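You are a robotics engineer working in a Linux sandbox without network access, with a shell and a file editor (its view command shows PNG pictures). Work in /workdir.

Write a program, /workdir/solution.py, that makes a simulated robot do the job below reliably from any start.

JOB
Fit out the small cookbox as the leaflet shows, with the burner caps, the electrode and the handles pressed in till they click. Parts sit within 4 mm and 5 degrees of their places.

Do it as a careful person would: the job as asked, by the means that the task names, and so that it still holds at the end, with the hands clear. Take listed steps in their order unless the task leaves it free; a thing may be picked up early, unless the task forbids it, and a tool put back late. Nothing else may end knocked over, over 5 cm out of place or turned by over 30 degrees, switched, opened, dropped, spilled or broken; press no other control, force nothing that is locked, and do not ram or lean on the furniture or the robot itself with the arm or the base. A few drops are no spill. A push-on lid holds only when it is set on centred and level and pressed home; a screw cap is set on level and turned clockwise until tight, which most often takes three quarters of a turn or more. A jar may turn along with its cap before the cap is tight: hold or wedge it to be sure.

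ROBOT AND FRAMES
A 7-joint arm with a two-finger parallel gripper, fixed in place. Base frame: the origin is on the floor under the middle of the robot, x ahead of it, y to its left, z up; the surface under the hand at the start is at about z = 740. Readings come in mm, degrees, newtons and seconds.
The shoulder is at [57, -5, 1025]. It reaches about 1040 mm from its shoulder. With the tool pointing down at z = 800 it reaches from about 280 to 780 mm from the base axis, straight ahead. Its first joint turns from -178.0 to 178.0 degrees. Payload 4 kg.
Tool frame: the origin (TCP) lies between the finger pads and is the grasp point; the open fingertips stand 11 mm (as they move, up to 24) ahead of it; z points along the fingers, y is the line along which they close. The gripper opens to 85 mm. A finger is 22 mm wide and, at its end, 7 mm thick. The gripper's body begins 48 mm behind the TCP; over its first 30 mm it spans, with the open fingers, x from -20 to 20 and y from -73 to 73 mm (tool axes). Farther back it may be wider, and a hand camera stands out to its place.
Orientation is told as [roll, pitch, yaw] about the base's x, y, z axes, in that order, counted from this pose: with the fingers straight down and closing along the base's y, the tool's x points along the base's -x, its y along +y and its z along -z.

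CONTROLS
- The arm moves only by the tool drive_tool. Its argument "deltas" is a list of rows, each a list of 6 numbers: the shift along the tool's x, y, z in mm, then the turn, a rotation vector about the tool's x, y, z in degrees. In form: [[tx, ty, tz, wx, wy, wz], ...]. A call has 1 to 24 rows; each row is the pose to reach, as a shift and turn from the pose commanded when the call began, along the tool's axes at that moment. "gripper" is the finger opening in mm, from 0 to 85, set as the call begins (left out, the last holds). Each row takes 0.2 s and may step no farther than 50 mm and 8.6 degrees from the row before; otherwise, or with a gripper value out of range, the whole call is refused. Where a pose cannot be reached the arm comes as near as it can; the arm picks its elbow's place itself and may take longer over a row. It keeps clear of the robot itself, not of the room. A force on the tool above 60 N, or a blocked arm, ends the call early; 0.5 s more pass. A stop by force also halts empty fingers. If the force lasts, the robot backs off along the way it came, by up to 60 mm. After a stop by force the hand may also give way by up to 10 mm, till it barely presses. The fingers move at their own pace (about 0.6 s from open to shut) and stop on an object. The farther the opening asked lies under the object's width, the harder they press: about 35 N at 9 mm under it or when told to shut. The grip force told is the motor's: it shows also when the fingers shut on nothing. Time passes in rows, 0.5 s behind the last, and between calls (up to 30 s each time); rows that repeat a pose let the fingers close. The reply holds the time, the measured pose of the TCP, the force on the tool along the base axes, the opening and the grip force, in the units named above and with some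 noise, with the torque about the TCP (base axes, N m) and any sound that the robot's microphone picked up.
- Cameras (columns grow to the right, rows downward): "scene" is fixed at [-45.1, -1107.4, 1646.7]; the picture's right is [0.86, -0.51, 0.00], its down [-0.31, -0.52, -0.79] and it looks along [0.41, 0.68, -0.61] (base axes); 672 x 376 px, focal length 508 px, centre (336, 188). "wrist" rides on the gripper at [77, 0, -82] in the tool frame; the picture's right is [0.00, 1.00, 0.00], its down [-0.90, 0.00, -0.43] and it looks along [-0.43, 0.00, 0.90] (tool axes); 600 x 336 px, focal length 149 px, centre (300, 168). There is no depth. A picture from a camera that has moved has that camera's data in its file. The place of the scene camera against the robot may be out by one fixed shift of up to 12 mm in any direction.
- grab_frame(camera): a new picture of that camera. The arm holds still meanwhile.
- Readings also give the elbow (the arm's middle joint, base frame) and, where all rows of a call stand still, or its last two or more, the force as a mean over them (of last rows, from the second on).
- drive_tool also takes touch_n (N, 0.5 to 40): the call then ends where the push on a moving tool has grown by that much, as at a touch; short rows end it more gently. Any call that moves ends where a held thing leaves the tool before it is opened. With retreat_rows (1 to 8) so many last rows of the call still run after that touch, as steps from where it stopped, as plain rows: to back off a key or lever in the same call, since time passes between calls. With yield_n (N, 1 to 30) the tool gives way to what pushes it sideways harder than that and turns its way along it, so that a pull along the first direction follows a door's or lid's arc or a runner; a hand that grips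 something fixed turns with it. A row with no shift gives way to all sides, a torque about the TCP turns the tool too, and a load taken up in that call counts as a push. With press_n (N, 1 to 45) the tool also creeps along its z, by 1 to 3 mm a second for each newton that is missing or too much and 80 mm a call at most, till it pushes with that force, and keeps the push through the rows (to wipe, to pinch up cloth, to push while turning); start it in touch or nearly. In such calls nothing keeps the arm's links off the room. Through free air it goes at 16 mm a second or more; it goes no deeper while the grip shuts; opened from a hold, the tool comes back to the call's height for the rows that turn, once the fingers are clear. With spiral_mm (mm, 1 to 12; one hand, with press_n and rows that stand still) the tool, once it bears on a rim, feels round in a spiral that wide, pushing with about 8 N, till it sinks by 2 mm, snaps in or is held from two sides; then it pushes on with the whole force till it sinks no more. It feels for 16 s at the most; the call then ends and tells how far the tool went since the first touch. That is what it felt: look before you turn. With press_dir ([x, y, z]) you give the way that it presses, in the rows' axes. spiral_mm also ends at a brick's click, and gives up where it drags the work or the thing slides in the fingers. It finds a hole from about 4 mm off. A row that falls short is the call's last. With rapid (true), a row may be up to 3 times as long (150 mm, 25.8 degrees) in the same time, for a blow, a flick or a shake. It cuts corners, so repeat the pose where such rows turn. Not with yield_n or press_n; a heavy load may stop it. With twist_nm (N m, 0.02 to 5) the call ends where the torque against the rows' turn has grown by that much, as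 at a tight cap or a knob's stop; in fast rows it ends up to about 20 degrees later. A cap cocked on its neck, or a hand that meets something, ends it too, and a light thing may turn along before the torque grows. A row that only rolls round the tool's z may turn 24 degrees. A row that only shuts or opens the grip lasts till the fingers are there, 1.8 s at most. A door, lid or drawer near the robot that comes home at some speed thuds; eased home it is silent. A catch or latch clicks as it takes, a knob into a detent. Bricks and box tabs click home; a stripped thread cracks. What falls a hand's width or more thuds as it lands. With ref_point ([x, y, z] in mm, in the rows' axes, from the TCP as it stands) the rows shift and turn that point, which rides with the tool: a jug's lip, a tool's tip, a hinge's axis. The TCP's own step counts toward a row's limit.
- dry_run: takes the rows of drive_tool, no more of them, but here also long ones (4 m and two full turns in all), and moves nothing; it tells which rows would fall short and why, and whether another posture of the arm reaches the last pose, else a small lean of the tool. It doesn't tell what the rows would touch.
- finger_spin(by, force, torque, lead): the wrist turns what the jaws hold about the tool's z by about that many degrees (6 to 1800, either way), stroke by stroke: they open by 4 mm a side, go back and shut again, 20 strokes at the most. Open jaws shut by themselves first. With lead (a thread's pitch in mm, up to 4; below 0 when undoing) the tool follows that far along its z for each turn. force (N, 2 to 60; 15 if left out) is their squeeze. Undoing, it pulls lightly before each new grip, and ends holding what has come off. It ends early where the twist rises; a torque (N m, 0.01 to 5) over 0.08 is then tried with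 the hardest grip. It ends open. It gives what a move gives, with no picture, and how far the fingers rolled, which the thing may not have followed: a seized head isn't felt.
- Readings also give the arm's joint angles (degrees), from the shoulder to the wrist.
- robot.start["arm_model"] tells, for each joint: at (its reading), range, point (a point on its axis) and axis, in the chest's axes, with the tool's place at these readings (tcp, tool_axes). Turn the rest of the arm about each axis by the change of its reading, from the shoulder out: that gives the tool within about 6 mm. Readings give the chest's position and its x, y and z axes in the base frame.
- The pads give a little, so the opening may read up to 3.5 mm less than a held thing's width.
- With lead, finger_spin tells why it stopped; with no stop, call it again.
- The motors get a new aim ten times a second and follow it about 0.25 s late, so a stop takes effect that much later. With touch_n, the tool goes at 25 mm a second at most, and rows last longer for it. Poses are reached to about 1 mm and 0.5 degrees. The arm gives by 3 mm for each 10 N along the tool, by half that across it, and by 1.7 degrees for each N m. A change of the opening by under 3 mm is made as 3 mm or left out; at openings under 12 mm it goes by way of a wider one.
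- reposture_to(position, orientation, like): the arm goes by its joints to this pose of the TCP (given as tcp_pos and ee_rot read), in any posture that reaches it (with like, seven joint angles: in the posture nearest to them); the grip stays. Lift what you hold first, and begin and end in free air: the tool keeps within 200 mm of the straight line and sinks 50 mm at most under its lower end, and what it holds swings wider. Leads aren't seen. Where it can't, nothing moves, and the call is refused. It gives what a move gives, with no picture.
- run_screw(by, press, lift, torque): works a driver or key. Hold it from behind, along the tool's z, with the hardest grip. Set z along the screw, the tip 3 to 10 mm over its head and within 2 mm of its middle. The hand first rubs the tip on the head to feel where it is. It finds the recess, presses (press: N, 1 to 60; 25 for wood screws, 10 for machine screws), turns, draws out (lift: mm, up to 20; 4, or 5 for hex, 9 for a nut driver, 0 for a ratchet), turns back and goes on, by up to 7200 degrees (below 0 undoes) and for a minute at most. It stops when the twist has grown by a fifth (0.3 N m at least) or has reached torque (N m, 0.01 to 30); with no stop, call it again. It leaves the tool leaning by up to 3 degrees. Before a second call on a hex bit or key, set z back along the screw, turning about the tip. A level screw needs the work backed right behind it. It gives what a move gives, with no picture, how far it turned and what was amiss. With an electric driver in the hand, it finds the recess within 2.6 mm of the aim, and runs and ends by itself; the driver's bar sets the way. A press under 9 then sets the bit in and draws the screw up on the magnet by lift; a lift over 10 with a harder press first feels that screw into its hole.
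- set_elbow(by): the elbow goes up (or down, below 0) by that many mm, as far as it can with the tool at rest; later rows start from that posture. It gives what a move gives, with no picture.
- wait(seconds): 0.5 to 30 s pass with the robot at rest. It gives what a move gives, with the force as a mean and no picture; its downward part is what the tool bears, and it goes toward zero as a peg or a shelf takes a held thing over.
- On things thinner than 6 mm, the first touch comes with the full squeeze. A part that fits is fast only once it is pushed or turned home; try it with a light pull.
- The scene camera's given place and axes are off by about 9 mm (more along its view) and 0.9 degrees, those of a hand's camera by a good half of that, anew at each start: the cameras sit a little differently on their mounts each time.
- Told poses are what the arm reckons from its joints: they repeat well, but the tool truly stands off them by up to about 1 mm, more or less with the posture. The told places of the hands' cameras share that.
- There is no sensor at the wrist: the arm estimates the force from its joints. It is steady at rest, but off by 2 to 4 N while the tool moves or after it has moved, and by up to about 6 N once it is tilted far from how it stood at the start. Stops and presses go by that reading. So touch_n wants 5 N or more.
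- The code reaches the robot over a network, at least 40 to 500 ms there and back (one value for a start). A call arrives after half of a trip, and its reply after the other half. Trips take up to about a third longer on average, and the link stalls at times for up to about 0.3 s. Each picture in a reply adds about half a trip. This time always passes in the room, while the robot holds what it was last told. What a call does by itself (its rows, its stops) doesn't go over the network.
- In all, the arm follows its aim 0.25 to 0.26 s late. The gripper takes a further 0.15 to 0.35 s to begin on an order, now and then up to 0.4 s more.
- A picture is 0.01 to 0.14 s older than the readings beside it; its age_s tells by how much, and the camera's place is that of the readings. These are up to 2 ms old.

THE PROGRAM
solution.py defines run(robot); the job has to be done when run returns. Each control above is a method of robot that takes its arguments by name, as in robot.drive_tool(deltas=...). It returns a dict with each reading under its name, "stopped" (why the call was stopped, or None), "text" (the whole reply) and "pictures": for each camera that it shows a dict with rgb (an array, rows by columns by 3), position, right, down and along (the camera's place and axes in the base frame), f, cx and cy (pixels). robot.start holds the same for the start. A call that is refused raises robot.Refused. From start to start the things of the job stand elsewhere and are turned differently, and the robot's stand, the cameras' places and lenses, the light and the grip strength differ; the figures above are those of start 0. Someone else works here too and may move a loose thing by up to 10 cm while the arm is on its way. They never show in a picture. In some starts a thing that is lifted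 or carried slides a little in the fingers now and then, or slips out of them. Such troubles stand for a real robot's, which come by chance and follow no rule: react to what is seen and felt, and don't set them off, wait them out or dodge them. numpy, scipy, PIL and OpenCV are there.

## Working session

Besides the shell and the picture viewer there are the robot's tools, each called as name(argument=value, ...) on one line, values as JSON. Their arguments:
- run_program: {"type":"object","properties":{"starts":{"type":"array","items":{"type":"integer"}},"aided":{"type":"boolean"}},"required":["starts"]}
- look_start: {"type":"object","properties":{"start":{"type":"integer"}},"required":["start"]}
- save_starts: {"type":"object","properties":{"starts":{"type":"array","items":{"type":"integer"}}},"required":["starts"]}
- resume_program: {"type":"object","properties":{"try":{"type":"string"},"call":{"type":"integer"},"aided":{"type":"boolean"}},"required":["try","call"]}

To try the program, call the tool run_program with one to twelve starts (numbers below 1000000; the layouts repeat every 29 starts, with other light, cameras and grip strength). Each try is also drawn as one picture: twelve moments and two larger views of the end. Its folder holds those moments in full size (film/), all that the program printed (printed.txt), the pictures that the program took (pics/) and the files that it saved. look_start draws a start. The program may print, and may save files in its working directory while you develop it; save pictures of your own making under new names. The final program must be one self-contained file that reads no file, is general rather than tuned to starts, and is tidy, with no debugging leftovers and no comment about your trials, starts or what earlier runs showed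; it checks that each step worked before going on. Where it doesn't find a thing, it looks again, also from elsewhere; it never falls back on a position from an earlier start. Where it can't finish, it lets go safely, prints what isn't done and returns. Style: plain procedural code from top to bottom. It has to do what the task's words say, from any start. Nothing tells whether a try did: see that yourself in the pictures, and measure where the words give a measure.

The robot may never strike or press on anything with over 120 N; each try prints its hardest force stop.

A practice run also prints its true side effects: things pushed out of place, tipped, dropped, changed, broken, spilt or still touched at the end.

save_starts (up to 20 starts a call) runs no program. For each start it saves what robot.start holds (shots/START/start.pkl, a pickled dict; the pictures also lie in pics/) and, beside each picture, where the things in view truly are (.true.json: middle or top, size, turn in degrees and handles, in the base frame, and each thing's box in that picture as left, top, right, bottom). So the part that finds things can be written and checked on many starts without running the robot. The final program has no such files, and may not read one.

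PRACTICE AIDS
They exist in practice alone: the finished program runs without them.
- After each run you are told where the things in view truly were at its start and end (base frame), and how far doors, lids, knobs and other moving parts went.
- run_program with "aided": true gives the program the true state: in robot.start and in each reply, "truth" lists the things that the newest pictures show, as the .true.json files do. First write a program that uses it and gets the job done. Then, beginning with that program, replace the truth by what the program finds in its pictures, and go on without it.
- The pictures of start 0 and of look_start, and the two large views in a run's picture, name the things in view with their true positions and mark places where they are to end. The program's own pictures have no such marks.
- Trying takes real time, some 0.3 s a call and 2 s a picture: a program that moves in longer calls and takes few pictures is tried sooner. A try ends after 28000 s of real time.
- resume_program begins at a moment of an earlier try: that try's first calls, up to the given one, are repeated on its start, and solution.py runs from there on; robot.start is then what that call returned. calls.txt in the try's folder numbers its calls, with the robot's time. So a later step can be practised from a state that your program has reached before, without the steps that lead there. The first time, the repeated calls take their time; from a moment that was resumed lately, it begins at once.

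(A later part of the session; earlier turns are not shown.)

```bash
cd /workdir && cat src/a_core.py src/f_plan.py
```

```text
"""Fits out the small cookbox: burners, caps, tube, electrode, tents, grates and handles.

Poses are 4x4 matrices in the base frame; lengths are in mm and angles in degrees.
"""
from functools import cache
from itertools import product
from types import SimpleNamespace

import cv2
import numpy as np
from numpy.linalg import inv, norm
from scipy.ndimage import map_coordinates
from scipy.spatial import ConvexHull
from scipy.spatial.transform import Rotation

S = SimpleNamespace()                       # all that is known about the robot and the table

DOWN = np.diag([-1.0, 1.0, -1.0, 1.0])      # fingers straight down, closing along y
UPPER_ARM, FOREARM, HAND = 420.8, 314.4, 309.5
CONTRAST = np.array([[0.33, 1.5, 0], [0.34, -1.5, -1.5], [0.33, 0, 1.5]])      # rgb to light, red, blue
CELL = 2
PLAN = np.moveaxis(np.mgrid[-420:420:CELL, -680:680:CELL, :1][..., 0], 0, -1)    # map cells around the cookbox
POSE_NOISE = np.diag(np.square([0.35, 0.35, 0.35, 0.2, 0.2, 0.2]))


# ---------------------------------------------------------------- poses

def shift(x=0.0, y=0.0, z=0.0):
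    pose = np.eye(4)
    pose[:3, 3] = x, y, z
    return pose


def turn(x=0.0, y=0.0, z=0.0):
    """The rotation by this rotation vector."""
    pose = np.eye(4)
    pose[:3, :3] = cv2.Rodrigues(np.radians([x, y, z], dtype=float))[0]
    return pose


def rotvec(pose):
    return Rotation.from_matrix(pose[..., :3, :3]).as_rotvec(degrees=True)


def apply(pose, points):
    """Points carried by one pose or by a stack of poses."""
    points = np.asarray(points, float)
    place = pose[..., :3, 3] if points.ndim == 1 else pose[..., None, :3, 3]
    return points @ np.swapaxes(pose[..., :3, :3], -1, -2) + place


def nudged(pose, step):
    """The pose shifted by step[:3] and turned in place by step[3:], in the outer axes."""
    result = turn(*step[3:]) @ pose
    result[:3, 3] = pose[:3, 3] + step[:3]
    return result


def between(start, end):
    """The step that nudges one pose into the other."""
    return np.r_[end[:3, 3] - start[:3, 3], rotvec(end @ inv(start))]


def around(pose, axes=np.eye(4), **ranges):
    """A stack of poses near this one: x, y, z shift along the axes, roll, pitch, yaw turn about them.

    Each range is (extent either way, step).
    """
    values = [np.arange(-extent, extent + step / 2, step)
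              for extent, step in (ranges.get(name, (0, 1)) for name in ("x", "y", "z", "roll", "pitch", "yaw"))]
    shifts, turns = (np.array(list(product(*three))) @ axes[:3, :3].T for three in (values[:3], values[3:]))
    poses = np.repeat([turn(*angles) @ pose for angles in turns], len(shifts), axis=0)
    poses[:, :3, 3] = pose[:3, 3] + np.tile(shifts, (len(turns), 1))
    return poses


def wrapped(angle):
    return (angle + 180) % 360 - 180


def unit(vectors):
    return vectors / np.maximum(norm(vectors, axis=-1, keepdims=True), 1e-9)


def lean_and_yaw(pose):
    """Splits a rotation into a yaw followed by a lean about a level axis."""
    axis = np.cross([0, 0, 1], pose[:3, 2])
    lean = unit(axis) * np.degrees(np.arctan2(norm(axis), pose[2, 2]))
    level = turn(*-lean) @ pose
    return lean, np.degrees(np.arctan2(level[1, 0], level[0, 0]))


# ---------------------------------------------------------------- the arm

def bearing(points):
    """Direction and level distance from the shoulder."""
    d = np.asarray(points)[..., :2] - S.shoulder[:2]
    return np.degrees(np.arctan2(d[..., 1], d[..., 0])), norm(d, axis=-1)


def posture(poses):
    """For tool poses, with the elbow up: the wrist's distance, its bend, how much of that is downward, and its roll."""
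    along = poses[:, :3, 2]
    wrist = poses[:, :3, 3] - HAND * along - S.shoulder
    span = norm(wrist, axis=1)
    fold = (span ** 2 + FOREARM ** 2 - UPPER_ARM ** 2) / (2 * span * FOREARM)
    slope = np.arcsin(wrist[:, 2] / span) - np.arccos(np.clip(fold, -1, 1))
    outward = unit(wrist * [1, 1, 0])
    forearm = outward * np.cos(slope)[:, None] + np.outer(np.sin(slope), [0, 0, 1])
    bend = np.degrees(np.arccos(np.clip((forearm * along).sum(1), -1, 1)))
    side = np.cross([0, 0, 1], outward)
    hinge = np.cross(forearm, along)
    crook = (hinge * side).sum(1)
    hinge = hinge + 0.5 * side
    roll = np.degrees(np.arctan2((hinge * poses[:, :3, 0]).sum(1), -(hinge * poses[:, :3, 1]).sum(1)))
    return span, bend, crook, roll


def arm_cost(poses):
    """How awkward tool poses are; infinite where they are out of reach."""
    span, bend, crook, roll = posture(poses)
    cost = (roll / 160) ** 2 + np.maximum(abs(roll) - 150, 0) / 4 + np.maximum(bend - 103, 0) / 4
    cost += np.maximum(span - 705, 0) / 10 + np.maximum(275 - span, 0) / 12 + 6 * np.maximum(0.35 - crook, 0)
    return np.where((span > 251) & (span < 727) & (bend < 113) & (crook > 0.1), cost, np.inf)


def read(reply, aim=None):
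    """Takes in a reply and updates the estimate of the pose that the arm is commanded to."""
    S.reply = reply
    S.tool = shift(*reply["tcp_pos"])
    S.tool[:3, :3] = Rotation.from_euler("xyz", reply["ee_rot"], degrees=True).as_matrix()
    S.tool = S.tool @ DOWN
    S.gap = reply["finger_gap"]
    S.heard += " ".join(line for line in reply["text"].splitlines() if line.startswith("heard"))
    miss = np.zeros(6) if aim is None else between(aim, S.tool)
    if aim is None or reply["stopped"] or norm(miss[:3]) > 6 or norm(miss[3:]) > 3:
        S.aim, S.doubt = S.tool, POSE_NOISE
        return False
    lever = np.eye(6)
    lever[:3, 3:] = np.radians(np.cross(np.eye(3), aim[:3, 3] - S.aim[:3, 3]).T)
    doubt = lever @ S.doubt @ lever.T + 0.01 * POSE_NOISE
    gain = doubt @ inv(doubt + POSE_NOISE * (1 + (norm(reply["ft_force"]) / 6) ** 4))
    S.aim, S.doubt = nudged(aim, gain @ miss), doubt - gain @ doubt
    return True


def rows_for(poses):
    steps = [inv(S.aim) @ pose for pose in poses]
    return [np.r_[step[:3, 3], rotvec(step)].tolist() for step in steps]


def drive(poses, **options):
    """Runs through the poses, one per row unless they lie too far apart. True if the arm got to the last of them."""
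    poses = [pose for start, end in zip([S.aim, *poses], poses) for pose in line(start, end)]
    for first in range(0, len(poses), 24):
        part = poses[first:first + 24]
        if not read(S.robot.drive_tool(deltas=rows_for(part), **options), part[-1]):
            return False
    return True


def line(start, end, step=40.0):
    change = between(start, end)
    count = int(max(norm(change[:3]) / step, norm(change[3:]) / 7)) + 1
    return [nudged(start, change * (k + 1) / count) for k in range(count)]


def move(goal, step=40.0, **options):
    return drive(line(S.aim, goal, step), **options)


def set_gap(gap):
    drive([S.aim] * 2, gripper=float(np.clip(gap, 0, 85)))


def swing(start, goal):
    """Poses from start to goal that turn the hand the way round that its last joint allows."""
    (lean0, yaw0), (lean1, yaw1) = lean_and_yaw(start @ DOWN), lean_and_yaw(goal @ DOWN)
    middle0, middle1 = (bearing(apply(pose, [0, 0, -HAND]))[0] - 180 for pose in (start, goal))
    roll = S.reply["joint angles"][6]
    yaw0 = middle0 + roll + wrapped(yaw0 - middle0 - roll)
    yaw1 = middle1 + wrapped(yaw1 - middle1)
    way = goal[:3, 3] - start[:3, 3]
    count = int(max(norm(way) / 38, np.hypot(yaw1 - yaw0, norm(lean1 - lean0)) / 6.8)) + 1
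    nearest = min(260, bearing(start[:3, 3])[1], bearing(goal[:3, 3])[1])
    poses = []
    for part in np.arange(1, count + 1) / count:
        place = start[:3, 3] + part * way
        out = place[:2] - S.shoulder[:2]
        place[:2] += unit(out) * max(0, nearest - norm(out))
        lean, yaw = lean0 + part * (lean1 - lean0), yaw0 + part * (yaw1 - yaw0)
        poses.append(shift(*place) @ turn(*lean) @ turn(z=yaw) @ DOWN)
    return poses


# ---------------------------------------------------------------- keeping clear

MARGINS = np.float32([0, 1, 2, 4, 6, 10, 16, 25])


def map_heights(*left_out):
    """Maps how high things stand on the table, by the mm, once for each margin around them."""
    heights = np.float32(np.where(S.tall > 0, S.tall, -99)).repeat(CELL, 0).repeat(CELL, 1)
    for thing in [S.box, *without(S.things, left_out)]:
        pose = shift(*-PLAN[0, 0]) @ inv(S.frame) @ thing.pose
        for solid, planes in zip(thing.shape.solids, thing.shape.planes):
            corners = np.clip(apply(pose, solid)[:, :2], 0, np.subtract(heights.shape, 2)).astype(int)
            (x0, y0), (x1, y1) = corners.min(0), corners.max(0) + 2
            cells = np.moveaxis(np.mgrid[x0:x1, y0:y1, :1][..., 0], 0, -1)
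            enter, leave = crossing(planes, apply(inv(pose), cells), pose[2, :3])
            heights[x0:x1, y0:y1] = np.maximum(heights[x0:x1, y0:y1], np.where(enter < leave, leave, -99))
    layers = [heights]
    for step in np.diff(MARGINS):
        layers.append(cv2.dilate(layers[-1], disc(int(step))))
    S.heights = np.reshape(layers, (len(layers), -1))


def clearance(poses, points, bonus=0):
    """The room that is left around some points, at each pose; bonus adds to their room over the table."""
    x, y, z = np.moveaxis(apply(shift(*-PLAN[0, 0]) @ inv(S.frame) @ np.asarray(poses), points), -1, 0)
    rows, columns = np.multiply(PLAN.shape[:2], CELL)
    cells = np.clip(x + 0.5, 0, rows - 1).astype(int) * columns + np.clip(y + 0.5, 0, columns - 1).astype(int)
    room = np.where(z < 0.3, -1, np.minimum(z + bonus, MARGINS[-1]))
    near = z < S.heights[-1, cells] + MARGINS[-1]
    room[near] = np.minimum(room[near], np.minimum(z[near] - S.heights[:, cells[near]], MARGINS[:, None]).max(0))
    return room.min(-1)


def inland(pose, points):
    """How far inside the table's edge these points all lie."""
    return sample(S.inland, on_plan(pose, points)).min()


def moving_skin(gap):
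    """Points on the hand and on what it holds, in the tool frame."""
    skin = hand_shape(round(gap)).skin
    return np.r_[skin, apply(S.in_hand, S.held.shape.skin)] if S.held else skin


def within_reach(pose):
    """The pose leaned outward as far as the wrist demands, and moved level as far as the arm's length demands."""
    axis = np.cross(unit((pose[:3, 3] - S.shoulder) * [1, 1, 0]), [0, 0, 1])
    leaned = np.array([nudged(pose, np.r_[0, 0, 0, axis * lean]) for lean in (0, 1, 2, 3, 5, 7, 10, 14, 20)])
    pose = leaned[(posture(leaned)[1] < 114).argmax()]
    wrist = apply(pose, [0, 0, -HAND]) - S.shoulder
    limits = np.sqrt(np.maximum(np.square([256, 723]) - wrist[2] ** 2, 0))
    return shift(*unit(wrist[:2]) * np.clip(norm(wrist[:2]), *limits) - wrist[:2]) @ pose


def route(start, goal, skin):
    """The lowest way up, across and down to a goal that keeps clear of everything, or None."""
    least = min(4, *clearance([start, goal], skin)) - 0.1
    for height in np.arange(min(start[2, 3], goal[2, 3]), S.frame[2, 3] + 400, 15):
        up, over = (shift(z=max(0, height - pose[2, 3])) @ pose for pose in (start, goal))
        rise, cross, sink = ([within_reach(pose) for pose in poses]
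                             for poses in (line(start, up, 25), [up, *swing(up, over)], line(over, goal, 25)))
        if (clearance(cross[len(cross) // 2], skin) >= 16 and clearance(cross, skin).min() >= 16
                and clearance(rise + sink, skin).min() >= least):
            poses = [start, *rise, *cross, *sink, goal]
            return [pose for last, pose in zip(poses, poses[1:]) if abs(pose - last).max() > 1e-3]
    return None


def untangle():
    """Brings the arm back to its usual posture, high over the table."""
    angle = bearing(S.tool[:3, 3])[0]
    high = shift(*S.shoulder) @ turn(z=angle) @ shift(440) @ turn(z=180) @ DOWN
    move(within_reach(shift(z=high[2, 3] - S.aim[2, 3]) @ S.aim))
    try:
        read(S.robot.reposture_to(position=high[:3, 3].tolist(), orientation=[0, 0, float(wrapped(angle + 180))],
                                  like=[float(angle), 20, 0, 88, 0, 72, 0]))
    except S.robot.Refused:
        print("The arm could not go back to its usual posture.")


def travel(goal, gap=None):
    """Goes to a pose in free air, setting the fingers on the way. True if it got there with all that it held."""
    fingers = {} if gap is None else {"gripper": float(gap)}
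    for attempt in range(3):
        joints = np.array(S.reply["joint angles"])
        if joints[[1, 5]].min() < -10 or (attempt == 2 and abs(joints).max() > 172):
            untangle()
        poses = route(S.aim, goal, moving_skin(S.gap) if gap is None else np.r_[moving_skin(S.gap), moving_skin(gap)])
        if poses is None or dropped():
            return False
        if drive(poses or [goal], **fingers):
            return not dropped()
    return False


def dropped():
    return S.held is not None and S.gap < max(S.held_gap - 4, S.held_gap / 3)


def way_out(tool, skin, slant=True):
    """Poses that lead up from a tight spot into free air; with slant, they begin along the finger pads."""
    closing = tool[:3, 1]
    first = unit([0, 0, 1] - closing * closing[2]) if slant else np.array([0, 0, 1])
    poses = [shift(*first * rise) @ tool for rise in (0, 1.5, 3, 5, 7, 10, 14, 18)]
    while len(poses) < 45 and clearance(poses[-1], skin) < 7:
        poses.append(shift(z=5) @ poses[-1])
    return poses


# ---------------------------------------------------------------- choosing grips and moves

# Ways to take hold of a part: the frame in which the fingers come down and close along y, the width
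# there, how deep they go, the places along x, the steepest pitch, and a handicap.
HOLDS = {
    "burner": [(shift(-10) @ turn(x=roll), 17.5, depth, (-30, -15, 0, 15, 35), 45, handicap)
               for roll in range(0, 360, 10) for depth, handicap in ((7.5, 0), (4, 2))],
    "cap": [(turn(z=yaw) @ turn(y=tip) @ shift(x), 16, 5.5, (0,), 58, abs(x) / 2)
            for yaw in range(0, 180, 15) for tip in (0, 180) for x in (-5, 0, 5)]
    + [(turn(z=yaw) @ turn(x=90) @ turn(z=across), width, 5, (0,), 20, 0)
       for yaw in range(0, 360, 15) for across, width in ((0, 17.5), (90, 16))],
    "tube": [(turn(x=90 * k), 12 + 2 * (k % 2), 5 - k % 2, range(-48, 49, 16), 58, 0) for k in range(4)]
    + [(turn(x=90 * k) @ shift(z=3) @ turn(x=roll), 13 + 2 * (k % 2), 8 - abs(roll) / 4.5 - k % 2, (-32, 0, 32), 32, abs(roll) / 7)
       for k in range(4) for roll in (10, -10, 20, -20)],
    "electrode": [(turn(z=yaw) @ shift(x), 14, 6.5, (0,), 58, abs(x) / 2) for yaw in range(0, 180, 15) for x in (-6, 0, 6)]
    + [(turn(z=yaw), 14, -0.5, (0,), 10, 1.5) for yaw in range(0, 180, 15)]
    + [(turn(z=yaw) @ turn(y=90), 14, 4.5, (-6, 0, 8), 20, 0) for yaw in range(0, 360, 15)],
    "tent": [(shift(), 44, 11.6, range(-60, 61, 15), 20, 0), (shift(), 44, 11.6, (-15, 0, 15), 45, 3),
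             (turn(x=180), 44, 2, range(-45, 46, 15), 20, 0)]
    + [(shift(0, s * 19.1, -4.5) @ turn(x=-s * 148), 6.4, 11, (-20, 0, 20), 45, 1) for s in (1, -1)],
    "grate": [(shift(y=y), 30.6, 3.7, range(-30, 31, 15), 10, abs(y) / 15) for y in (-25.6, 0, 25.6)],
    "handle": [(shift(), 20, -6.7, range(-30, 31, 15), 58, 0), (shift(), 20, -9.5, (0,), 0, 5),
               (turn(x=180), 20, 12, range(-30, 31, 15), 58, 0)]
    + [(shift(z=12) @ turn(x=roll), 20 + abs(roll) / 8, 5.3, range(-30, 31, 15), 32, abs(roll) / 6) for roll in (10, -10, 20, -20)]
    + [(turn(x=roll), 34, depth, range(-20, 21, 10), 58, 8 - depth) for roll in (90, -90) for depth in (8, 4.5)]
    + [(shift(z=5.5) @ turn(x=roll), 22.5, 7, (-38, 38), 0, 2) for roll in (90, -90)]}

# The same for sliding a part over the table: by a bar of a grate, else with the fingertips pressed on it.
SLIDES = {
    "tube": [(turn(z=90), 40, -7, (-8, 0, 8), 20, 0)],
    "tent": [(shift(x, s * 13, 8.8) @ turn(x=s * lean) @ shift(y=s * 6.5) @ turn(z=90), 60, 4.5, (0,), 0, (lean + abs(x)) / 18)
             for s in (1, -1) for x in (-15, 0, 15) for lean in (0, 12, 24, 36)]
    + [(shift(), 0, -12.3, range(-80, 81, 20), 45, 3)],
    "grate": [(shift(y=y) @ turn(x=roll), 5, 3 - abs(roll) / 5, range(-80, 81, 20), 32, (roll / 10) ** 2)
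              for y in 25.6 * np.arange(-2.5, 3) for roll in (-16, -8, 0, 8, 16)],
    "handle": [(shift(z=5.5) @ turn(x=roll) @ turn(z=90), 40, -10, (-8, 0, 8), 20, 0) for roll in (90, -90)]}

# How else a part may be put down to be taken anew, besides the way in which it belongs.
PERCHES = {
    "burner": [shift(z=13) @ turn(x=roll) for roll in (0, 20, -20)] + [shift(z=82.5) @ turn(y=-90)],
    "cap": [shift(z=-2) @ ON_SIDE @ turn(z=spin) for spin in range(0, 360, 90)],
    "tube": [shift(z=58.5) @ turn(y=pitch) for pitch in (90, -90)],
    "tent": [shift(z=97) @ turn(y=pitch) for pitch in (90, -90)],
    "handle": [shift(z=45) @ turn(y=pitch) for pitch in (90, -90)]}


@cache
def grips(kind, sliding=False):
    """All grips on a kind of part: the tool's pose in the part's frame, the width and a cost."""
    rows = []
    for frame, width, depth, places, steepest, handicap in (SLIDES if sliding else HOLDS)[kind]:
        for x, flip, pitch in product(places, (0, 180), (0, 10, -10, 20, -20, 32, -32, 45, -45, 58, -58)):
            if abs(pitch) <= steepest:
                corner = 11 * abs(np.sin(np.radians(pitch))) + 4.5 * np.cos(np.radians(pitch))
                tool = frame @ shift(x, 0, corner - depth) @ turn(z=flip) @ turn(y=pitch) @ DOWN
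                rows.append((tool @ shift(z=4.5 - fingertip(width)), width,
                             handicap + (x / (60 if sliding else 30)) ** 2 + abs(pitch) / 18))
    return SimpleNamespace(**dict(zip(("tools", "widths", "costs"), map(np.array, zip(*rows)))))


@cache
def closing_skin(width, play):
    """Points on the hand when it is open by some play a side, and on its fingertips once they have closed."""
    closed = hand_shape(width).skin
    return np.r_[hand_shape(width + 2 * play).skin, closed[closed[:, 2] > 0]]


def opening(tool, width, plays=(6, 3)):
    """How cramped the open hand is at a pose, as a cost, and the opening that suits it."""
    best = np.inf, width + 2 * plays[-1]
    for play in plays:
        skin = closing_skin(round(width), play)
        room = clearance(tool, skin, np.maximum(skin[:, 2] + 15, 0))
        if room >= 1:
            best = min(best, (5 / room - 5 / MARGINS[-1] + (plays[0] - play) / 4, width + 2 * play))
        if room > 6:
            break
    return best


def hand_costs(tools, widths, costs, best_only=False, plays=(6, 3)):
    """Adds to each cost what it takes to have the hand at that pose; best_only skips those that can't win."""
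    lean = np.degrees(np.arccos(np.clip(-tools[:, 2, 2], -1, 1)))
    costs = np.where(lean < 62, costs + arm_cost(tools) + (lean / 40) ** 2, np.inf)
    totals = np.full(len(costs), np.inf)
    for k in np.argsort(costs):
        if costs[k] >= (totals.min() if best_only else np.inf):
            break
        totals[k] = costs[k] + opening(tools[k], widths[k], plays)[0]
    return totals


def takes(part):
    """What each grip on a part costs, and the tool's pose for it."""
    table = grips(part.kind)
    tools = part.pose @ table.tools
    return hand_costs(tools, table.widths, table.costs + misgivings(tools)), tools


def misgivings(tools):
    """An extra cost for tool poses like those that have gone wrong."""
    return sum(3 * np.exp(-norm((tools - failed) / [0.4, 0.4, 0.4, 25], axis=(1, 2)) ** 2) for failed in S.failed)


def open_seats(kind):
    taken = [thing.seat[:3, 3] for thing in seated() if thing.kind == kind]
    return [seat for seat in LEAFLET[kind][0] if all(norm(seat[:3, 3] - place) > 10 for place in taken)]


def seatings(kind):
    """What it costs to put a part in an open seat with each grip, and the part's pose there."""
    table, short = grips(kind), shift(z=4 if kind == "handle" else 0)
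    usable = -table.tools[:, 2, 2] > (0.9 if kind in ("cap", "electrode") else 0.6)
    usable &= (abs(table.tools[:, 2, 1]) < 0.1) | (kind not in ("tube", "handle"))      # these roll in a slanting grip
    poses = np.array([S.box.pose @ seat @ turn(z=yaw) for seat in open_seats(kind) for yaw in range(0, 360, LEAFLET[kind][1])])
    costs = np.array([hand_costs(short @ tools, table.widths, np.where(usable, misgivings(tools), np.inf))
                      for tools in poses[:, None] @ table.tools])
    return costs.min(0) - min(costs.min(), 99), poses[costs.argmin(0)]


def free_spots(part, avoid=None):
    """Roomy spots on the table within easy reach, the best first."""
    free = S.top & (S.heights[1].reshape(len(PLAN) * CELL, -1)[::CELL, ::CELL] < 0)
    places = apply(S.frame, PLAN)
    if avoid:
        free &= norm(places - avoid.pose[:3, 3], axis=2) > avoid.shape.radius + 70
    room = np.minimum(CELL * cv2.distanceTransform(free, cv2.DIST_L2, 5), part.shape.radius + 50)
    value = room - (bearing(places)[1] - 480) ** 2 / 1200 - norm(places - part.pose[:3, 3], axis=2) / 25
    spots = []
    for _ in range(8):
        place = places[np.unravel_index(np.where(room > 15, value, -np.inf).argmax(), value.shape)]
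        value[norm(places - place, axis=2) < 60] = -np.inf
        spots.append(place)
    return spots


def resting_poses(part, spot, rests):
    """The poses in which a part fits on the table at a spot, with a cost for each."""
    for rest, yaw in product(rests, range(0, 360, 30)):
        pose = shift(*spot) @ turn(z=yaw + lean_and_yaw(S.frame)[1]) @ rest
        room = clearance(shift(z=2) @ pose, part.shape.skin, 25)
        if room >= 6 and inland(pose, part.shape.corners) > 25:
            yield pose, 10 / room + (rest is not rests[0])


def make_plan(cost, part, grip, tool, goal, purpose):
    """A move: with the tool at that pose, take the part by this grip to the goal, to seat, lay or slide it."""
    table = grips(part.kind, purpose == "slide")
    return SimpleNamespace(cost=cost, part=part, grip=table.tools[grip], width=table.widths[grip], tool=tool, goal=goal,
                           purpose=purpose)


def cost_from(kind, pose, seat_costs):
    """What it costs to take a part from some pose to its seat."""
    return hand_costs(pose @ grips(kind).tools, grips(kind).widths, grips(kind).costs + seat_costs, True).min()


def plans_to_lay(part, seat_costs, avoid=None):
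    """Moves that put a part down so that it can go to its seat next, or else comes nearer to upright."""
    table, (costs, tools), plans = grips(part.kind), takes(part), []
    upright, *others = KINDS[part.kind].rests
    rests = [upright, *PERCHES.get(part.kind, ()), *sorted(others, key=lambda rest: rest[2, :3] @ part.pose[2, :3])[-1:]]
    for rank, spot in enumerate(free_spots(part, avoid) if costs.min() < np.inf else ()):
        for pose, cost in resting_poses(part, spot, rests):
            totals = hand_costs(shift(z=1) @ pose @ table.tools, table.widths, costs + cost + rank / 4, True)
            if totals.min() < np.inf:
                onward = 0 if avoid else cost_from(part.kind, pose, seat_costs)
                if pose[2, 2] > part.pose[2, 2] - 0.1:
                    onward = min(onward, 60 - 20 * pose[2, 2] + 20 * abs(pose[2, 1]))
                plans.append(make_plan(totals.min() + onward + 2, part, totals.argmin(), tools[totals.argmin()], pose, "lay"))
        if rank > 0 and any(plan.cost < 25 for plan in plans):
            break
    return plans


def plans_to_slide(part, seat_costs):
    """Moves that slide a part over the table to where it can be taken."""
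    if part.kind not in SLIDES or in_box(part.pose):
        return []
    table, plays, plans = grips(part.kind, True), (4,) if part.kind == "grate" else (0,), []
    tools = part.pose @ table.tools
    costs = hand_costs(tools, table.widths, table.costs + misgivings(tools), plays=plays)
    if cost_from(part.kind, part.pose, 0) > 6:
        seat_costs = np.minimum(seat_costs, 12)
    for angle in range(0, 360, 18):
        way, room = (S.frame @ turn(z=angle))[:3, 0], clearance(shift(z=2) @ part.pose, part.shape.skin, 25)
        (along, across, _), (x, y, _) = way @ part.pose[:3, :3], apply(table.tools, [0, 0, 20]).T
        firm = np.where(table.widths > 0, y * across < -9, x * along > 0.7 * abs(x))      # push on a slope, pull by the ridge
        pushes = np.where(firm | (part.kind != "tent"), costs, np.inf)
        for length in (7, 14, 22, 32, 45, 60, 80, 100, 120, 140, 160, 180) if pushes.min() < np.inf else ():
            goal, least = shift(*way * length) @ part.pose, min(room, 4)
            room = clearance(shift(z=2) @ goal, part.shape.skin, 25)
            if room < least - 2 * (room > 1) or inland(goal, [0, 0, 0]) < min(inland(part.pose, [0, 0, 0]) - 0.5, 25):
                break
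            onward = cost_from(part.kind, goal, seat_costs)
            totals = hand_costs(goal @ table.tools, table.widths, pushes + 2 * onward, True, plays)
            cost = totals.min() / 2 + 4 + length / 100 + 4 / max(room, 1)
            plans.append(make_plan(cost, part, totals.argmin(), tools[totals.argmin()], goal, "slide"))
    return plans


def loose(kind=None):
    return [thing for thing in S.things if thing.seat is None and thing.kind in ([kind] if kind else LEAFLET)]


def seated():
    return [thing for thing in S.things if thing.seat is not None]


def next_move(kind):
    """The best move toward seating one more part of a kind, or None. What lies loose in the cookbox goes first."""
    plans = [SimpleNamespace(cost=np.inf)]
    parts = [part for part in loose(kind) if in_box(part.pose)] or loose(kind)
    if not parts:
        return None
    map_heights(*parts)
    seat_costs, seats = seatings(kind)
    for part in parts:
        map_heights(part)
        costs, tools = takes(part)
        grip = (costs + seat_costs).argmin()
        plans.append(make_plan(costs[grip] + seat_costs[grip], part, grip, tools[grip], seats[grip], "seat"))
    for part in parts:
        if min(plan.cost for plan in plans) > 7:
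            map_heights(part)
            plans += plans_to_lay(part, seat_costs) + plans_to_slide(part, seat_costs)
    for part in parts:
        for other in without(loose(), [part]):
            if min(plan.cost for plan in plans) == np.inf and apart(part, other) < 40:
                map_heights(other)
                plans += plans_to_lay(other, None, part)
    best = min(plans, key=lambda plan: plan.cost)
    return best if best.cost < np.inf else None
```

```bash
cd /workdir && cat src/d_find.py src/e_parts.py
```

```text
def calibrate_on_fingers(views):
    """Finds how the camera sits on its mount from the open fingers, which stay put in all these views."""
    still = SimpleNamespace(**vars(views[0]))
    offsets = [between(inv(still.tool) @ still.told, inv(view.tool) @ view.told) for view in views]
    S.camera = nudged(inv(still.tool) @ still.told, np.mean(offsets, axis=0))
    still.told, still.clear = S.camera, np.ones_like(still.clear)
    still.rgb = np.percentile([view.rgb for view in views], 80, axis=0).astype(np.float32)
    pads = SimpleNamespace(shape=pads_shape(still.gap), pose=np.eye(4))
    links = SimpleNamespace(shape=make_shape(hand_shape(round(still.gap)).solids[3:9:5]), pose=np.eye(4))
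    S.mount, S.mount_certainty = np.eye(4), np.diag(1 / np.square([5, 5, 6, 0.5, 0.5, 0.5]))
    scan(pads, [still], around(pads.pose, S.camera, x=(14, 2), y=(14, 2), z=(24, 3)), [links])
    scan(pads, [still], around(pads.pose, S.camera, x=(3, 1), y=(3, 1), z=(4, 1)), [links])
    S.mount, pads.pose = inv(pads.pose @ S.camera) @ S.camera, np.eye(4)
    return fit(pads, [still], [1e-4] * 6, (3, 2, 1.5, 1.5), [links], trust=4)


# ---------------------------------------------------------------- finding things

def tints(rgb):
    """How much colours look like each material (0: not, 1: fully), judged against the table's colour."""
    red, light, blue = np.moveaxis(np.log((np.maximum(rgb, 0) + 8) / (S.table_colour + 8)), -1, 0)
    red, blue = red - light, blue - light
    shares = {"black": (-light - 0.35) / 0.55,
              "grey": np.minimum((blue - 0.02) / 0.06, (-light - 0.2) / 0.25),
              "steel": np.minimum((blue - 0.02) / 0.06, (light + 1.1) / 0.3),
              "white": np.minimum(blue / 0.09, (light + 0.6) / 0.3),
              "copper": (red + 0.3 * np.minimum(blue, 0) - 0.07) / 0.12,
              "brass": (-blue - red - 0.1) / 0.2,
              "wood": np.minimum((red - blue * np.clip(0.3 + 2.5 * light, 0.3, 0.8)) / 0.08, (0.7 - red + blue) / 0.1),
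              "paper": (blue - 0.02) / 0.07,
              "card": (-blue - 0.14) / 0.07}
    shares["glossy"] = np.maximum(shares["black"], np.minimum(shares["steel"], 0.8))
    return {name: np.clip(share, -0.4, 1.4).astype(np.float32) for name, share in shares.items()}


def disc(radius):
    return cv2.getStructuringElement(cv2.MORPH_ELLIPSE, (2 * radius + 1, 2 * radius + 1))


def on_plan(pose, points):
    """Column and row of points on the map of the table."""
    return (apply(inv(S.frame) @ pose, points) - PLAN[0, 0])[..., 1::-1] / CELL


def shell():
    """The cookbox as a plain solid, which is all that matters for things outside it."""
    return SimpleNamespace(shape=SHELL, pose=S.box.pose)


def in_box(pose):
    """Whether a place lies in the cookbox or on top of it."""
    x, y, z = abs(inv(S.box.pose) @ pose)[:3, 3]
    return x < 110 and y < (168 if z > 60 else 140)


def neighbours(thing):
    """The things that may hide this one."""
    near = [other for other in S.things if other is not thing
            and norm(other.pose[:3, 3] - thing.pose[:3, 3]) < other.shape.radius + thing.shape.radius + 30]
    return near + [S.box if in_box(thing.pose) else shell()]


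def apart(one, other):
    """The width of the gap between two things."""
    points, others = (apply(thing.pose, thing.shape.skin[::4]) for thing in (one, other))
    return norm(points[:, None] - others, axis=2).min()


def overhead(views, height, farthest=700):
    """The map of the table at some height, as each cell's three best views show it, and where it is seen."""
    points = apply(S.frame, PLAN + [0, 0, height])
    coarse = points[1::2, 1::2].reshape(-1, 3)
    weights = np.zeros((len(views) + 2, len(coarse)))
    for view, weight in zip(views, weights):
        ways = view.told[:3, 3] - coarse
        weight += ways[:, 2] / (ways * ways).sum(1)
        weight[weight < 1 / farthest] = 0
        weight[weight > 0] *= in_sight(view, coarse[weight > 0], [shell()])
    order = np.argsort(-weights, axis=0)[:3]
    weights = np.take_along_axis(weights, order, 0)
    order = np.where(weights[0] > 0, np.where(weights > 0.45 * weights[0], order, order[0]), -1)
    order = order.reshape(3, len(points) // 2, -1).repeat(2, 1).repeat(2, 2)
    colours = np.full((3, *points.shape), S.table_colour, np.float32)
    for k, view in enumerate(views):
        cells = np.nonzero(order == k)
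        colours[cells] = sample(view.rgb, project(view, points[cells[1:]]))
    return colours, order[0] >= 0


def map_table(views):
    """Notes where the table top extends, and where tall things stand on it behind the cookbox."""
    colours = cv2.blur(overhead(views, 0)[0].mean(0), (3, 3))
    distant = cv2.blur(overhead(views, 0, 1500)[0].mean(0), (3, 3))
    x, y = PLAN[..., 0], PLAN[..., 1]
    along_x, along_y = (norm(step, axis=2) for step in np.gradient(np.log(colours + 8) @ CONTRAST, axis=(0, 1)))
    front = x[(np.percentile(along_x, 35, axis=1) * (x[:, 0] < -130) * (x[:, 0] > -400)).argmax(), 0]
    ends = np.percentile(along_y[(x[:, 0] > front) & (x[:, 0] < 100)], 20, axis=0)
    right, left = (y[0, (ends * (side * y[0] > 450)).argmax()] for side in (-1, 1))
    S.inland = np.float32(np.min([x - front, y - right, left - y], axis=0))
    S.top = np.uint8(S.inland > 0)
    tall = np.zeros_like(S.top)
    for tint, size, margin in (tints(colours)["paper"], 33, 13), (tints(distant)["card"], 17, 25):
        patches = cv2.morphologyEx(np.uint8((tint > 0.5) & (x > 120)), cv2.MORPH_CLOSE, disc(2)) & S.top
        tall |= cv2.dilate(cv2.morphologyEx(patches, cv2.MORPH_OPEN, np.ones((size, size))), np.ones((3, margin)))
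    depth = CELL * np.cumsum(np.maximum.accumulate(tall), axis=0, dtype=float)
    S.tall = np.where((y < right - 40) | (y > left + 40), 900, np.minimum(3 * depth, 270))


def best_matches(tint, free, room, shape, rest, count):
    """Spots in some room on the table where the top view of a shape covers a tint and has none around it."""
    size = int(shape.radius / CELL) + 6
    if shape.radius < 30:       # strips along walls and edges are no small parts
        tint = tint - np.max([cv2.morphologyEx(tint, cv2.MORPH_OPEN, np.ones(bar)) for bar in ((1, 25), (25, 1))], 0).clip(0)
    layers = np.float32([tint * free, free])
    best, best_yaw = np.zeros(tint.shape), np.zeros(tint.shape)
    for yaw in np.linspace(0, 180, int(shape.radius / 6) * 2 if shape.radius > 30 else 1, endpoint=False):
        inside = np.zeros((2 * size + 1, 2 * size + 1), np.float32)
        for solid in shape.solids:
            paint(inside, apply(turn(z=yaw) @ rest, solid)[:, 1::-1] / CELL + size, 1)
        rim = cv2.dilate(inside, disc(4)) - inside
        (fill, shown), (spill, beside) = ([cv2.filter2D(layer, -1, part / part.sum()) for layer in layers]
                                          for part in (inside, rim))
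        score = (fill - shown * spill / (beside + 0.01)) * np.minimum(1.5 * beside, 1) * room
        best_yaw[score > best], best = yaw, np.maximum(score, best)
    spots = []
    while len(spots) < count and best.max() > 0.2:
        cell = np.unravel_index(best.argmax(), best.shape)
        spots.append(S.frame @ shift(*PLAN[cell]) @ turn(z=best_yaw[cell]))
        paint(best, on_plan(spots[-1] @ rest, shape.corners), 0, 3)
    return spots


def view_worth(thing, view):
    """The share of a thing that a view shows, over its distance in dm."""
    skin = apply(thing.pose, thing.shape.skin[::len(thing.shape.skin) // 60 + 1])
    others = [other for other in neighbours(thing) if other.shape.radius > 150]
    return (100 * in_sight(view, skin, others) / norm(skin - view.told[:3, 3], axis=1)).mean()


def best_views(thing, views, least=0.11):
    worth = np.array([view_worth(thing, view) for view in views])
    return [views[k] for k in np.argsort(-worth)[:4] if worth[k] > least]


def colour_share(thing, views):
    """How well the colour of its kind fills a thing's outline."""
    colour, others = KINDS[thing.kind].colour, neighbours(thing)
    core = np.concatenate([solid.mean(0) + share * (solid - solid.mean(0))
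                           for solid in thing.shape.solids for share in (0.2, 0.45, 0.7)])
    core, shares = apply(thing.pose, core), [0]
    for view in views:
        shares += list(tints(sample(view.rgb, project(view, core[in_sight(view, core, others)])))[colour])
    return np.clip(shares, 0, 1).mean()


def gleam(thing, views):
    """How well the upper side of a white thing stands out from its surroundings; its flanks mirror the table."""
    body = thing.shape.solids[0]
    core, shares = apply(thing.pose, body * [0.65, 0.65, 0.9]), []
    top = core[core[:, 2] > np.percentile(core[:, 2], 75) - 0.1]
    for view in views:
        seen = in_sight(view, top, neighbours(thing))
        if seen.mean() > 0.5:
            inside = sample(view.rgb, project(view, top[seen]))
            outside = sample(view.rgb, cv2.convexHull(np.float32(project(view, apply(thing.pose, 1.7 * body)))))
            own, other = (np.log(rgb + 8) @ [[0, 0], [0, -13], [6, 13]] for rgb in (inside, outside[:, 0]))
            lead = np.percentile(own, 60, axis=0) - np.percentile(other, 75, axis=0)      # lighter, or bluer
            shares.append(np.clip([lead.max(), np.median(tints(inside)["white"])], 0, 1).prod())
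    return np.mean(shares or [0])


def refit(thing, views, rise=None, tilt=0.05):
    """Fits a thing that lies about right, and scores how well the views bear it out."""
    spread = (5, 5, rise or KINDS[thing.kind].rise, tilt, tilt, 5)
    support = fit(thing, views, spread, (3, 2, 1.5), neighbours(thing))
    colour = (gleam if thing.kind == "electrode" else colour_share)(thing, views)
    toppled = 1.15 if thing.kind == "handle" else 0.88      # where a handle's tab meets its grip, no edge shows
    thing.score = support * colour / KINDS[thing.kind].sure * (1 if thing.pose[2, 2] > 0.5 else toppled)
    thing.score *= inland(thing.pose, [0, 0, 0]) > -5
    return thing


def settle(kind, spot, views):
    """The thing near this spot on the table, in whichever of its rests the views bear out best."""
    rise, swivel, rests = KINDS[kind].rise, min(20, 350 / SHAPES[kind].radius), KINDS[kind].rests
    ranges = dict(x=(15, 3), y=(9, 3), z=(rise, 4.5), yaw=(swivel, swivel / 2))
    if "rack" in kind:
        ranges, rests = dict(x=(54, 3), y=(4, 2)), [shift(y=y) @ rest for y in range(-30, 31, 10) for rest in rests]
        spot = spot @ turn(z=-wrapped(4 * lean_and_yaw(inv(S.frame) @ spot)[1]) / 4)
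    tries = [make_thing(kind, spot @ shift(z=rise) @ rest) for rest in rests]
    views = best_views(tries[0], views)
    for thing in tries:
        scan(thing, views, around(thing.pose, spot, **ranges), neighbours(thing), outline="rack" not in kind)
    return best_of(refit(thing, views) for thing in [*tries, make_thing(kind, spot @ rests[0])])


def update_things(views):
    """Checks the loose things that the views show well, and looks in them for those that are missing."""
    maps = cache(lambda height: overhead(views, height))
    for kind, facts in KINDS.items():
        found = [thing for thing in loose(kind) if not in_box(thing.pose) and best_views(thing, views, 0.3)
                 and (kind in LEAFLET or thing.score < 1)]
        S.things = without(S.things, found)
        for thing, score in [(thing, thing.score) for thing in found]:
            if refit(thing, best_views(thing, views), 0.02).score > 0.65:
                thing.score = max(thing.score, min(score, 0.99))
        count = facts.count - sum(thing.kind == kind for thing in S.things)
        if sum(thing.score > 1 for thing in found) < count:
            colours, seen = maps(facts.height)
            free = np.uint8(seen)
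            for thing in S.things:
                if thing.score > 0.7 and ("rack" not in thing.kind or "rack" in kind):
                    paint(free, on_plan(thing.pose, thing.shape.corners), 0, 0 if "rack" in kind else 2)
            room = S.top & cv2.erode(np.uint8(S.tall == 0), disc(3 + facts.height // 2))
            for thing in S.mistaken:
                if thing.kind == kind:
                    paint(room, on_plan(thing.pose, 0.3 * thing.shape.corners), 0, 5)
            tint = np.average(np.sort(tints(colours)[facts.colour], axis=0), 0, (2, 2, 1))
            for spot in best_matches(tint, free, room, SHAPES[kind], facts.rests[0], count + min(len(views), 7)):
                if sum(thing.score > (1 if kind in LEAFLET else 1.4) for thing in distinct(found)) < count:
                    found.append(settle(kind, spot, views))
        S.things += [thing for thing in distinct(found)[:count] if thing.score > 0.35]


def distinct(things):
    """These things on the table, the best first, without those that take up the room of a better one or of the cookbox."""
    kept = []
    for thing in sorted(things, key=lambda thing: -thing.score):
        points = apply(thing.pose, 0.7 * thing.shape.skin[::5])
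        inside = np.zeros(len(points), bool)
        for other in kept + [other for other in S.things if other.score > 0.7 and "rack" not in other.kind + thing.kind]:
            inside |= (abs(apply(inv(other.pose), points)) < other.shape.corners.max(0) + [1, 1, 10]).all(1)
        sunk = (abs(apply(inv(S.box.pose @ shift(z=52)) @ thing.pose, thing.shape.skin)) < (106, 137, 38)).all(1)
        if inside.mean() < 0.3 and sunk.mean() < (0.3 if thing.kind in LEAFLET else 0.01):
            kept.append(thing)
    return kept


def slot_roll(part, views):
    """By how much a burner or the tube is rolled further than its pose has it, going by its slots and the burner's tab."""
    rolls, along, others = np.arange(-180, 180, 5 if part.kind == "burner" else 90), np.arange(-42, 42, 0.75), neighbours(part)
    normals = np.c_[0 * rolls, -np.sin(np.radians(rolls)), np.cos(np.radians(rolls))]
    points = apply(part.pose, (9 if part.kind == "burner" else 7) * normals[:, None] + np.outer(along, [1, 0, 0]))
    waves = np.exp(2j * np.pi * np.outer(along, 1 / np.arange(4.4, 6.6, 0.1)))
    merit = np.zeros(len(rolls))
    for view in views:
        facing = (unit(view.told[:3, 3] - points) * (normals @ part.pose[:3, :3].T)[:, None]).sum(2)
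        weights = np.maximum(facing - 0.2, 0) * in_sight(view, points.reshape(-1, 3), others).reshape(facing.shape)
        light = np.log(sample(view.rgb, project(view, points)).mean(2) + 8)
        merit += abs((weights * (light - cv2.blur(light, (9, 1)))) @ waves).max(1) - 0.018 * weights.sum(1)
    if part.kind == "burner":
        tab = SimpleNamespace(shape=make_shape(part.shape.solids[-1:]), pose=part.pose)
        poses = around(part.pose, part.pose, x=(2, 2), y=(3, 1), z=(3, 1), roll=(180, 5))
        edges = edge_merit(tab, views, poses, others, reach=1).reshape(len(rolls) + 1, -1).max(1)[:-1]
        merit = np.tanh(merit) + merit / 15 + 10 * edges / (edges.max() + 5)
    return rolls[merit.argmax()]


def hole_end(cap, views):
    """Above 0 where the views show a cap's hole in the end that its pose has for the top."""
    votes = 0
    for view, end in product(views, (1, -1)):
        points = apply(cap.pose, np.r_[ring(0, 0, 1, 9.2 * end), ring(0, 0, 5, 9.2 * end)])
        facing = unit(view.told[:3, 3] - points[0]) @ cap.pose[:3, 2] * end
        if facing > 0.3 and in_sight(view, points, neighbours(cap)).mean() > 0.9:
            middle, rim = np.median(np.log(sample(view.rgb, project(view, points))[:, 0] + 8).reshape(2, -1), axis=1)
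            votes += end * facing * np.clip(rim - middle - 0.25, -0.25, 0.5)
    return votes


def turn_to_match(part, views):
    """Among the poses that give a part much the same outline, the one that its details bear out."""
    if part.kind in ("burner", "tube"):
        part.pose = part.pose @ turn(x=slot_roll(part, views))
        refit(part, views, 2, 1 if part.kind == "burner" else 0.05)
    turns = {"burner": [turn(z=180)], "electrode": [turn(y=180)] if part.pose[2, 2] < 0.8 else [],
             "handle": [shift(z=5.5) @ turn(x=roll) @ shift(z=-5.5) for roll in (90, 180, 270)]}.get(part.kind, [])
    part = likeliest(part, [realign(make_thing(part.kind, part.pose @ way), views, 1) for way in turns])
    if (part.kind == "grate" and part.pose[2, 2] < 0) or (part.kind == "cap" and hole_end(part, views) > 0):
        part.pose = part.pose @ turn(y=180)
    if part.kind in ("cap", "electrode"):
        part.pose = part.pose @ turn(z=-np.degrees(np.arctan2(*part.pose[2, :2])))
    return part


def realign(thing, views, tilt=0.05):
    """Refits a thing, and tries it further along its own axes, where repeated edges may have misled the fit."""
    refit(thing, views, 1 if tilt > 1 else None, tilt)
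    length, width, _ = np.ptp(thing.shape.corners, axis=0)
    for ranges in dict(x=(3, 1), y=(min(0.62 * width, 28), 1)), dict(x=(length / 8 + 40 * (thing.kind == "grate"), 1), y=(3, 1)):
        trial = make_thing(thing.kind, thing.pose)
        scan(trial, views, around(thing.pose, thing.pose, **ranges), neighbours(thing))
        if refit(trial, views, 1 if tilt > 1 else None, tilt).score > thing.score:
            thing.pose, thing.score = trial.pose, trial.score
    return thing


def polished(kind, pose, views, spreads=(4, 3, 2, 1.5, 1), count=600):
    """A part fitted from a pose that may be tilted any way and be off by about the first of these spreads."""
    thing = make_thing(kind, pose)
    others = neighbours(thing)
    for reach, part in (2.5, spreads[:-2]), (1.5, spreads[-2:]):
        breed(thing, [thing.pose], lambda poses: edge_merit(thing, views, poses, others, reach=reach), part, count)
    return refit(refit(thing, views, 3, 6), views, 3, 6)


def steadiness(part):
    """1 where a part bears on something all around its middle; less where it would fall, or reaches into something."""
    points, sunk = apply(part.pose, part.shape.skin), max(-footing(part), 2.5)
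    room = np.maximum(clearance(shift(), points[:, None]), 0)
    feet = cv2.convexHull(np.float32(points[room < room.min() + 2 + part.shape.radius / 40, :2]))
    overhang = -min(cv2.pointPolygonTest(feet, part.pose[:2, 3].tolist(), True), 0)
    fixed = np.concatenate([apply(inv(part.pose) @ thing.pose, thing.shape.skin) for thing in [S.box, *seated()]])
    fixed = fixed[(abs(fixed) < part.shape.corners.max(0)).all(1)]
    for planes in part.shape.planes:
        sunk = -(fixed @ planes[:, :3].T + planes[:, 3]).max(1).min(initial=-sunk)
    return np.clip(1.35 - sunk / 10 - room.min() / 20 - overhang / part.shape.radius, 0.4, 1)


def likeliest(part, rivals):
    """The fit of a part that is borne out best and would stay put; a rival has to be clearly better."""
    return max([part, *rivals], key=lambda thing: thing.score * steadiness(thing) * (1.06 if thing is part else 1))


def footing(part):
    """How far a part's lowest point lies over the table, or over the floor of the cookbox."""
    lowest = min(apply(part.pose, part.shape.corners), key=lambda corner: corner[2])
    return lowest[2] - S.frame[2, 3] - (15 if in_box(part.pose) and in_box(shift(*lowest)) else 0.3)


def at_rest(part, views):
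    """The part fitted in each of its ways to rest on a level surface, about where it lies."""
    yaw = np.degrees(np.arctan2(part.pose[1, 0], part.pose[0, 0]))
    for rest in KINDS[part.kind].rests:
        thing = make_thing(part.kind, shift(*part.pose[:3, 3]) @ turn(z=yaw) @ turn(*rotvec(rest)))
        thing.pose = shift(z=-footing(thing) * (footing(thing) < 12)) @ thing.pose
        swivel = min(20, 350 / part.shape.radius)
        scan(thing, views, around(thing.pose, x=(12, 2), y=(12, 2), z=(3, 3), yaw=(swivel, swivel)), neighbours(thing))
        yield refit(refit(thing, views, 2), views, 2)


def changes(view, before):
    """A map of where a view of the cookbox differs from an earlier one from the same place."""
    pixels = (np.float32(project(seen, apply(seen.box, oblong(-100, 100, -100, 100, 50)))) for seen in (before, view))
    old = cv2.warpPerspective(before.rgb, cv2.getPerspectiveTransform(*pixels), view.clear.shape[::-1])
    new, old = (np.log(cv2.GaussianBlur(rgb, (0, 0), 0.7) + 10) @ CONTRAST for rgb in (view.rgb, old))
    old += np.median(new - old, axis=(0, 1))
    return np.tanh(5 * norm(new - np.clip(new, cv2.erode(old, disc(1)), cv2.dilate(old, disc(1))), axis=2))


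def hunt(kind, views, cues, place):
    """The best guess at a part that may lie any way near a place, from maps of where each view hints at it."""
    map_heights()
    corner = shift(*place[:2] - 200, S.frame[2, 3]) @ np.diag([5, 5, 5, 1])
    cells = apply(corner, np.moveaxis(np.mgrid[:81, :81, :30], 0, -1))
    space, free = np.full(cells.shape[:3], -0.6), clearance(shift(z=3), cells[..., None, :]) > 0
    free &= sample(S.top, on_plan(shift(), cells), cv2.INTER_NEAREST) > 0
    free &= in_box(shift(*place)) | (abs(apply(inv(S.box.pose), cells))[..., :2] > (110, 140)).any(-1)
    seen = np.array([in_sight(view, cells[free], [S.box, *S.things]) for view in views])
    hints = np.array([np.log(0.05 + 2 * sample(cue, project(view, cells[free]))) for view, cue in zip(views, cues)])
    space[free] = np.maximum((hints * seen).sum(0) / (seen.sum(0) + 1.5), -0.3) * np.where(seen.sum(0) > 1, 1, 0.3)
    best, rough, shape = make_thing(kind, shift(*place)), make_thing(kind, None), SHAPES[kind]
    core = 0.9 * S.random.choice(shape.skin, 150)

    def filling(poses):
        return map_coordinates(space, apply(inv(corner) @ poses, core).T, order=1, cval=-0.6).mean(0)

    for _ in range(4):
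        chance = np.maximum(space.ravel(), 0.001) ** 4
        poses = np.array([shift(*spot) @ turn(z=S.random.uniform(0, 360)) @ turn(*rotvec(S.random.choice(KINDS[kind].rests)))
                          for spot in S.random.choice(cells.reshape(-1, 3), 3000, p=chance / chance.sum())])
        breed(rough, poses, lambda poses: filling(poses) - poses[:, 2, 3] / 500,
              np.geomspace(2 + shape.radius / 10, 1.5, 14), 2000)
        level = rough.pose @ turn(x=np.degrees(np.arctan2(-rough.pose[2, 1], rough.pose[2, 2])))
        poses = [rough.pose @ turn(x=roll) for roll in (0, 180)]
        poses += [level @ turn(z=yaw) @ turn(x=roll) for yaw in range(0, LEAFLET[kind][1], 180) for roll in range(0, 360, 45)]
        tries = [polished(kind, pose, views, (3, 2, 1.5, 1), 200) for pose in poses if filling(pose) > filling(rough.pose) - 0.25]
        tries = sorted(tries, key=lambda thing: -thing.score)[:3]
        tries = [realign(best_of([thing, polished(kind, thing.pose, views)]), views, 3) for thing in tries]
        for thing in tries:
            thing.score *= np.clip(0.7 + 2 * filling(thing.pose), 0, 1.1) * steadiness(thing)
        best = best_of([best, *tries])
        if best.score > 1.35:
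            break
        tried = (abs(apply(inv(rough.pose), cells)) < shape.corners.max(0) + 6).all(-1)
        space[tried & (space > 0)] *= min(best_of(tries).score, 0.8)
    return best


def study(part, views):
    """Refines the pose and the score of a part from close views."""
    known, S.things = S.things, without(S.things, [part])
    map_heights()
    seen, slant = realign(make_thing(part.kind, part.pose), views, 3 if in_box(part.pose) else 0.05), 200 / part.shape.radius
    propped = clearance(shift(z=2) @ seen.pose, part.shape.skin, 25) < 6
    if propped:
        tilted = polished(part.kind, seen.pose, views)
        if norm(between(seen.pose, tilted.pose)[3:5]) > slant or in_box(part.pose):
            seen = likeliest(seen, [tilted])
    if seen.score * steadiness(seen) < 1.3 or in_box(part.pose):
        seen = likeliest(seen, at_rest(seen, views))
    seen = turn_to_match(seen, views)
    for _ in range(16 if propped and seen.score * steadiness(seen) < 1.3 else 0):
        trial = make_thing(part.kind, nudged(seen.pose, S.random.normal(0, (1.5, 1.5, 4, slant, slant, slant / 2))))
        seen = likeliest(seen, [refit(refit(trial, views, 3, 3), views, 3, 3)])
    seen = turn_to_match(seen, views)
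    lean = lean_and_yaw(seen.pose)[0]
    if part.kind in CLICKING and norm(lean) < 9:      # so small a lean hardly shows on a small part
        upright = refit(make_thing(part.kind, nudged(seen.pose, np.r_[0, 0, 0, -lean])), views, 1, 0.01)
        seen = upright if upright.score > 0.8 * seen.score else seen
    lowered = refit(make_thing(part.kind, shift(z=-footing(seen)) @ seen.pose), views, 0.02)
    if footing(seen) < 2 or (footing(seen) < 8 and lowered.score > 0.9 * seen.score * steadiness(seen)):
        seen = lowered
    part.pose, part.score, S.things = seen.pose, seen.score * steadiness(seen), known
    return part
```

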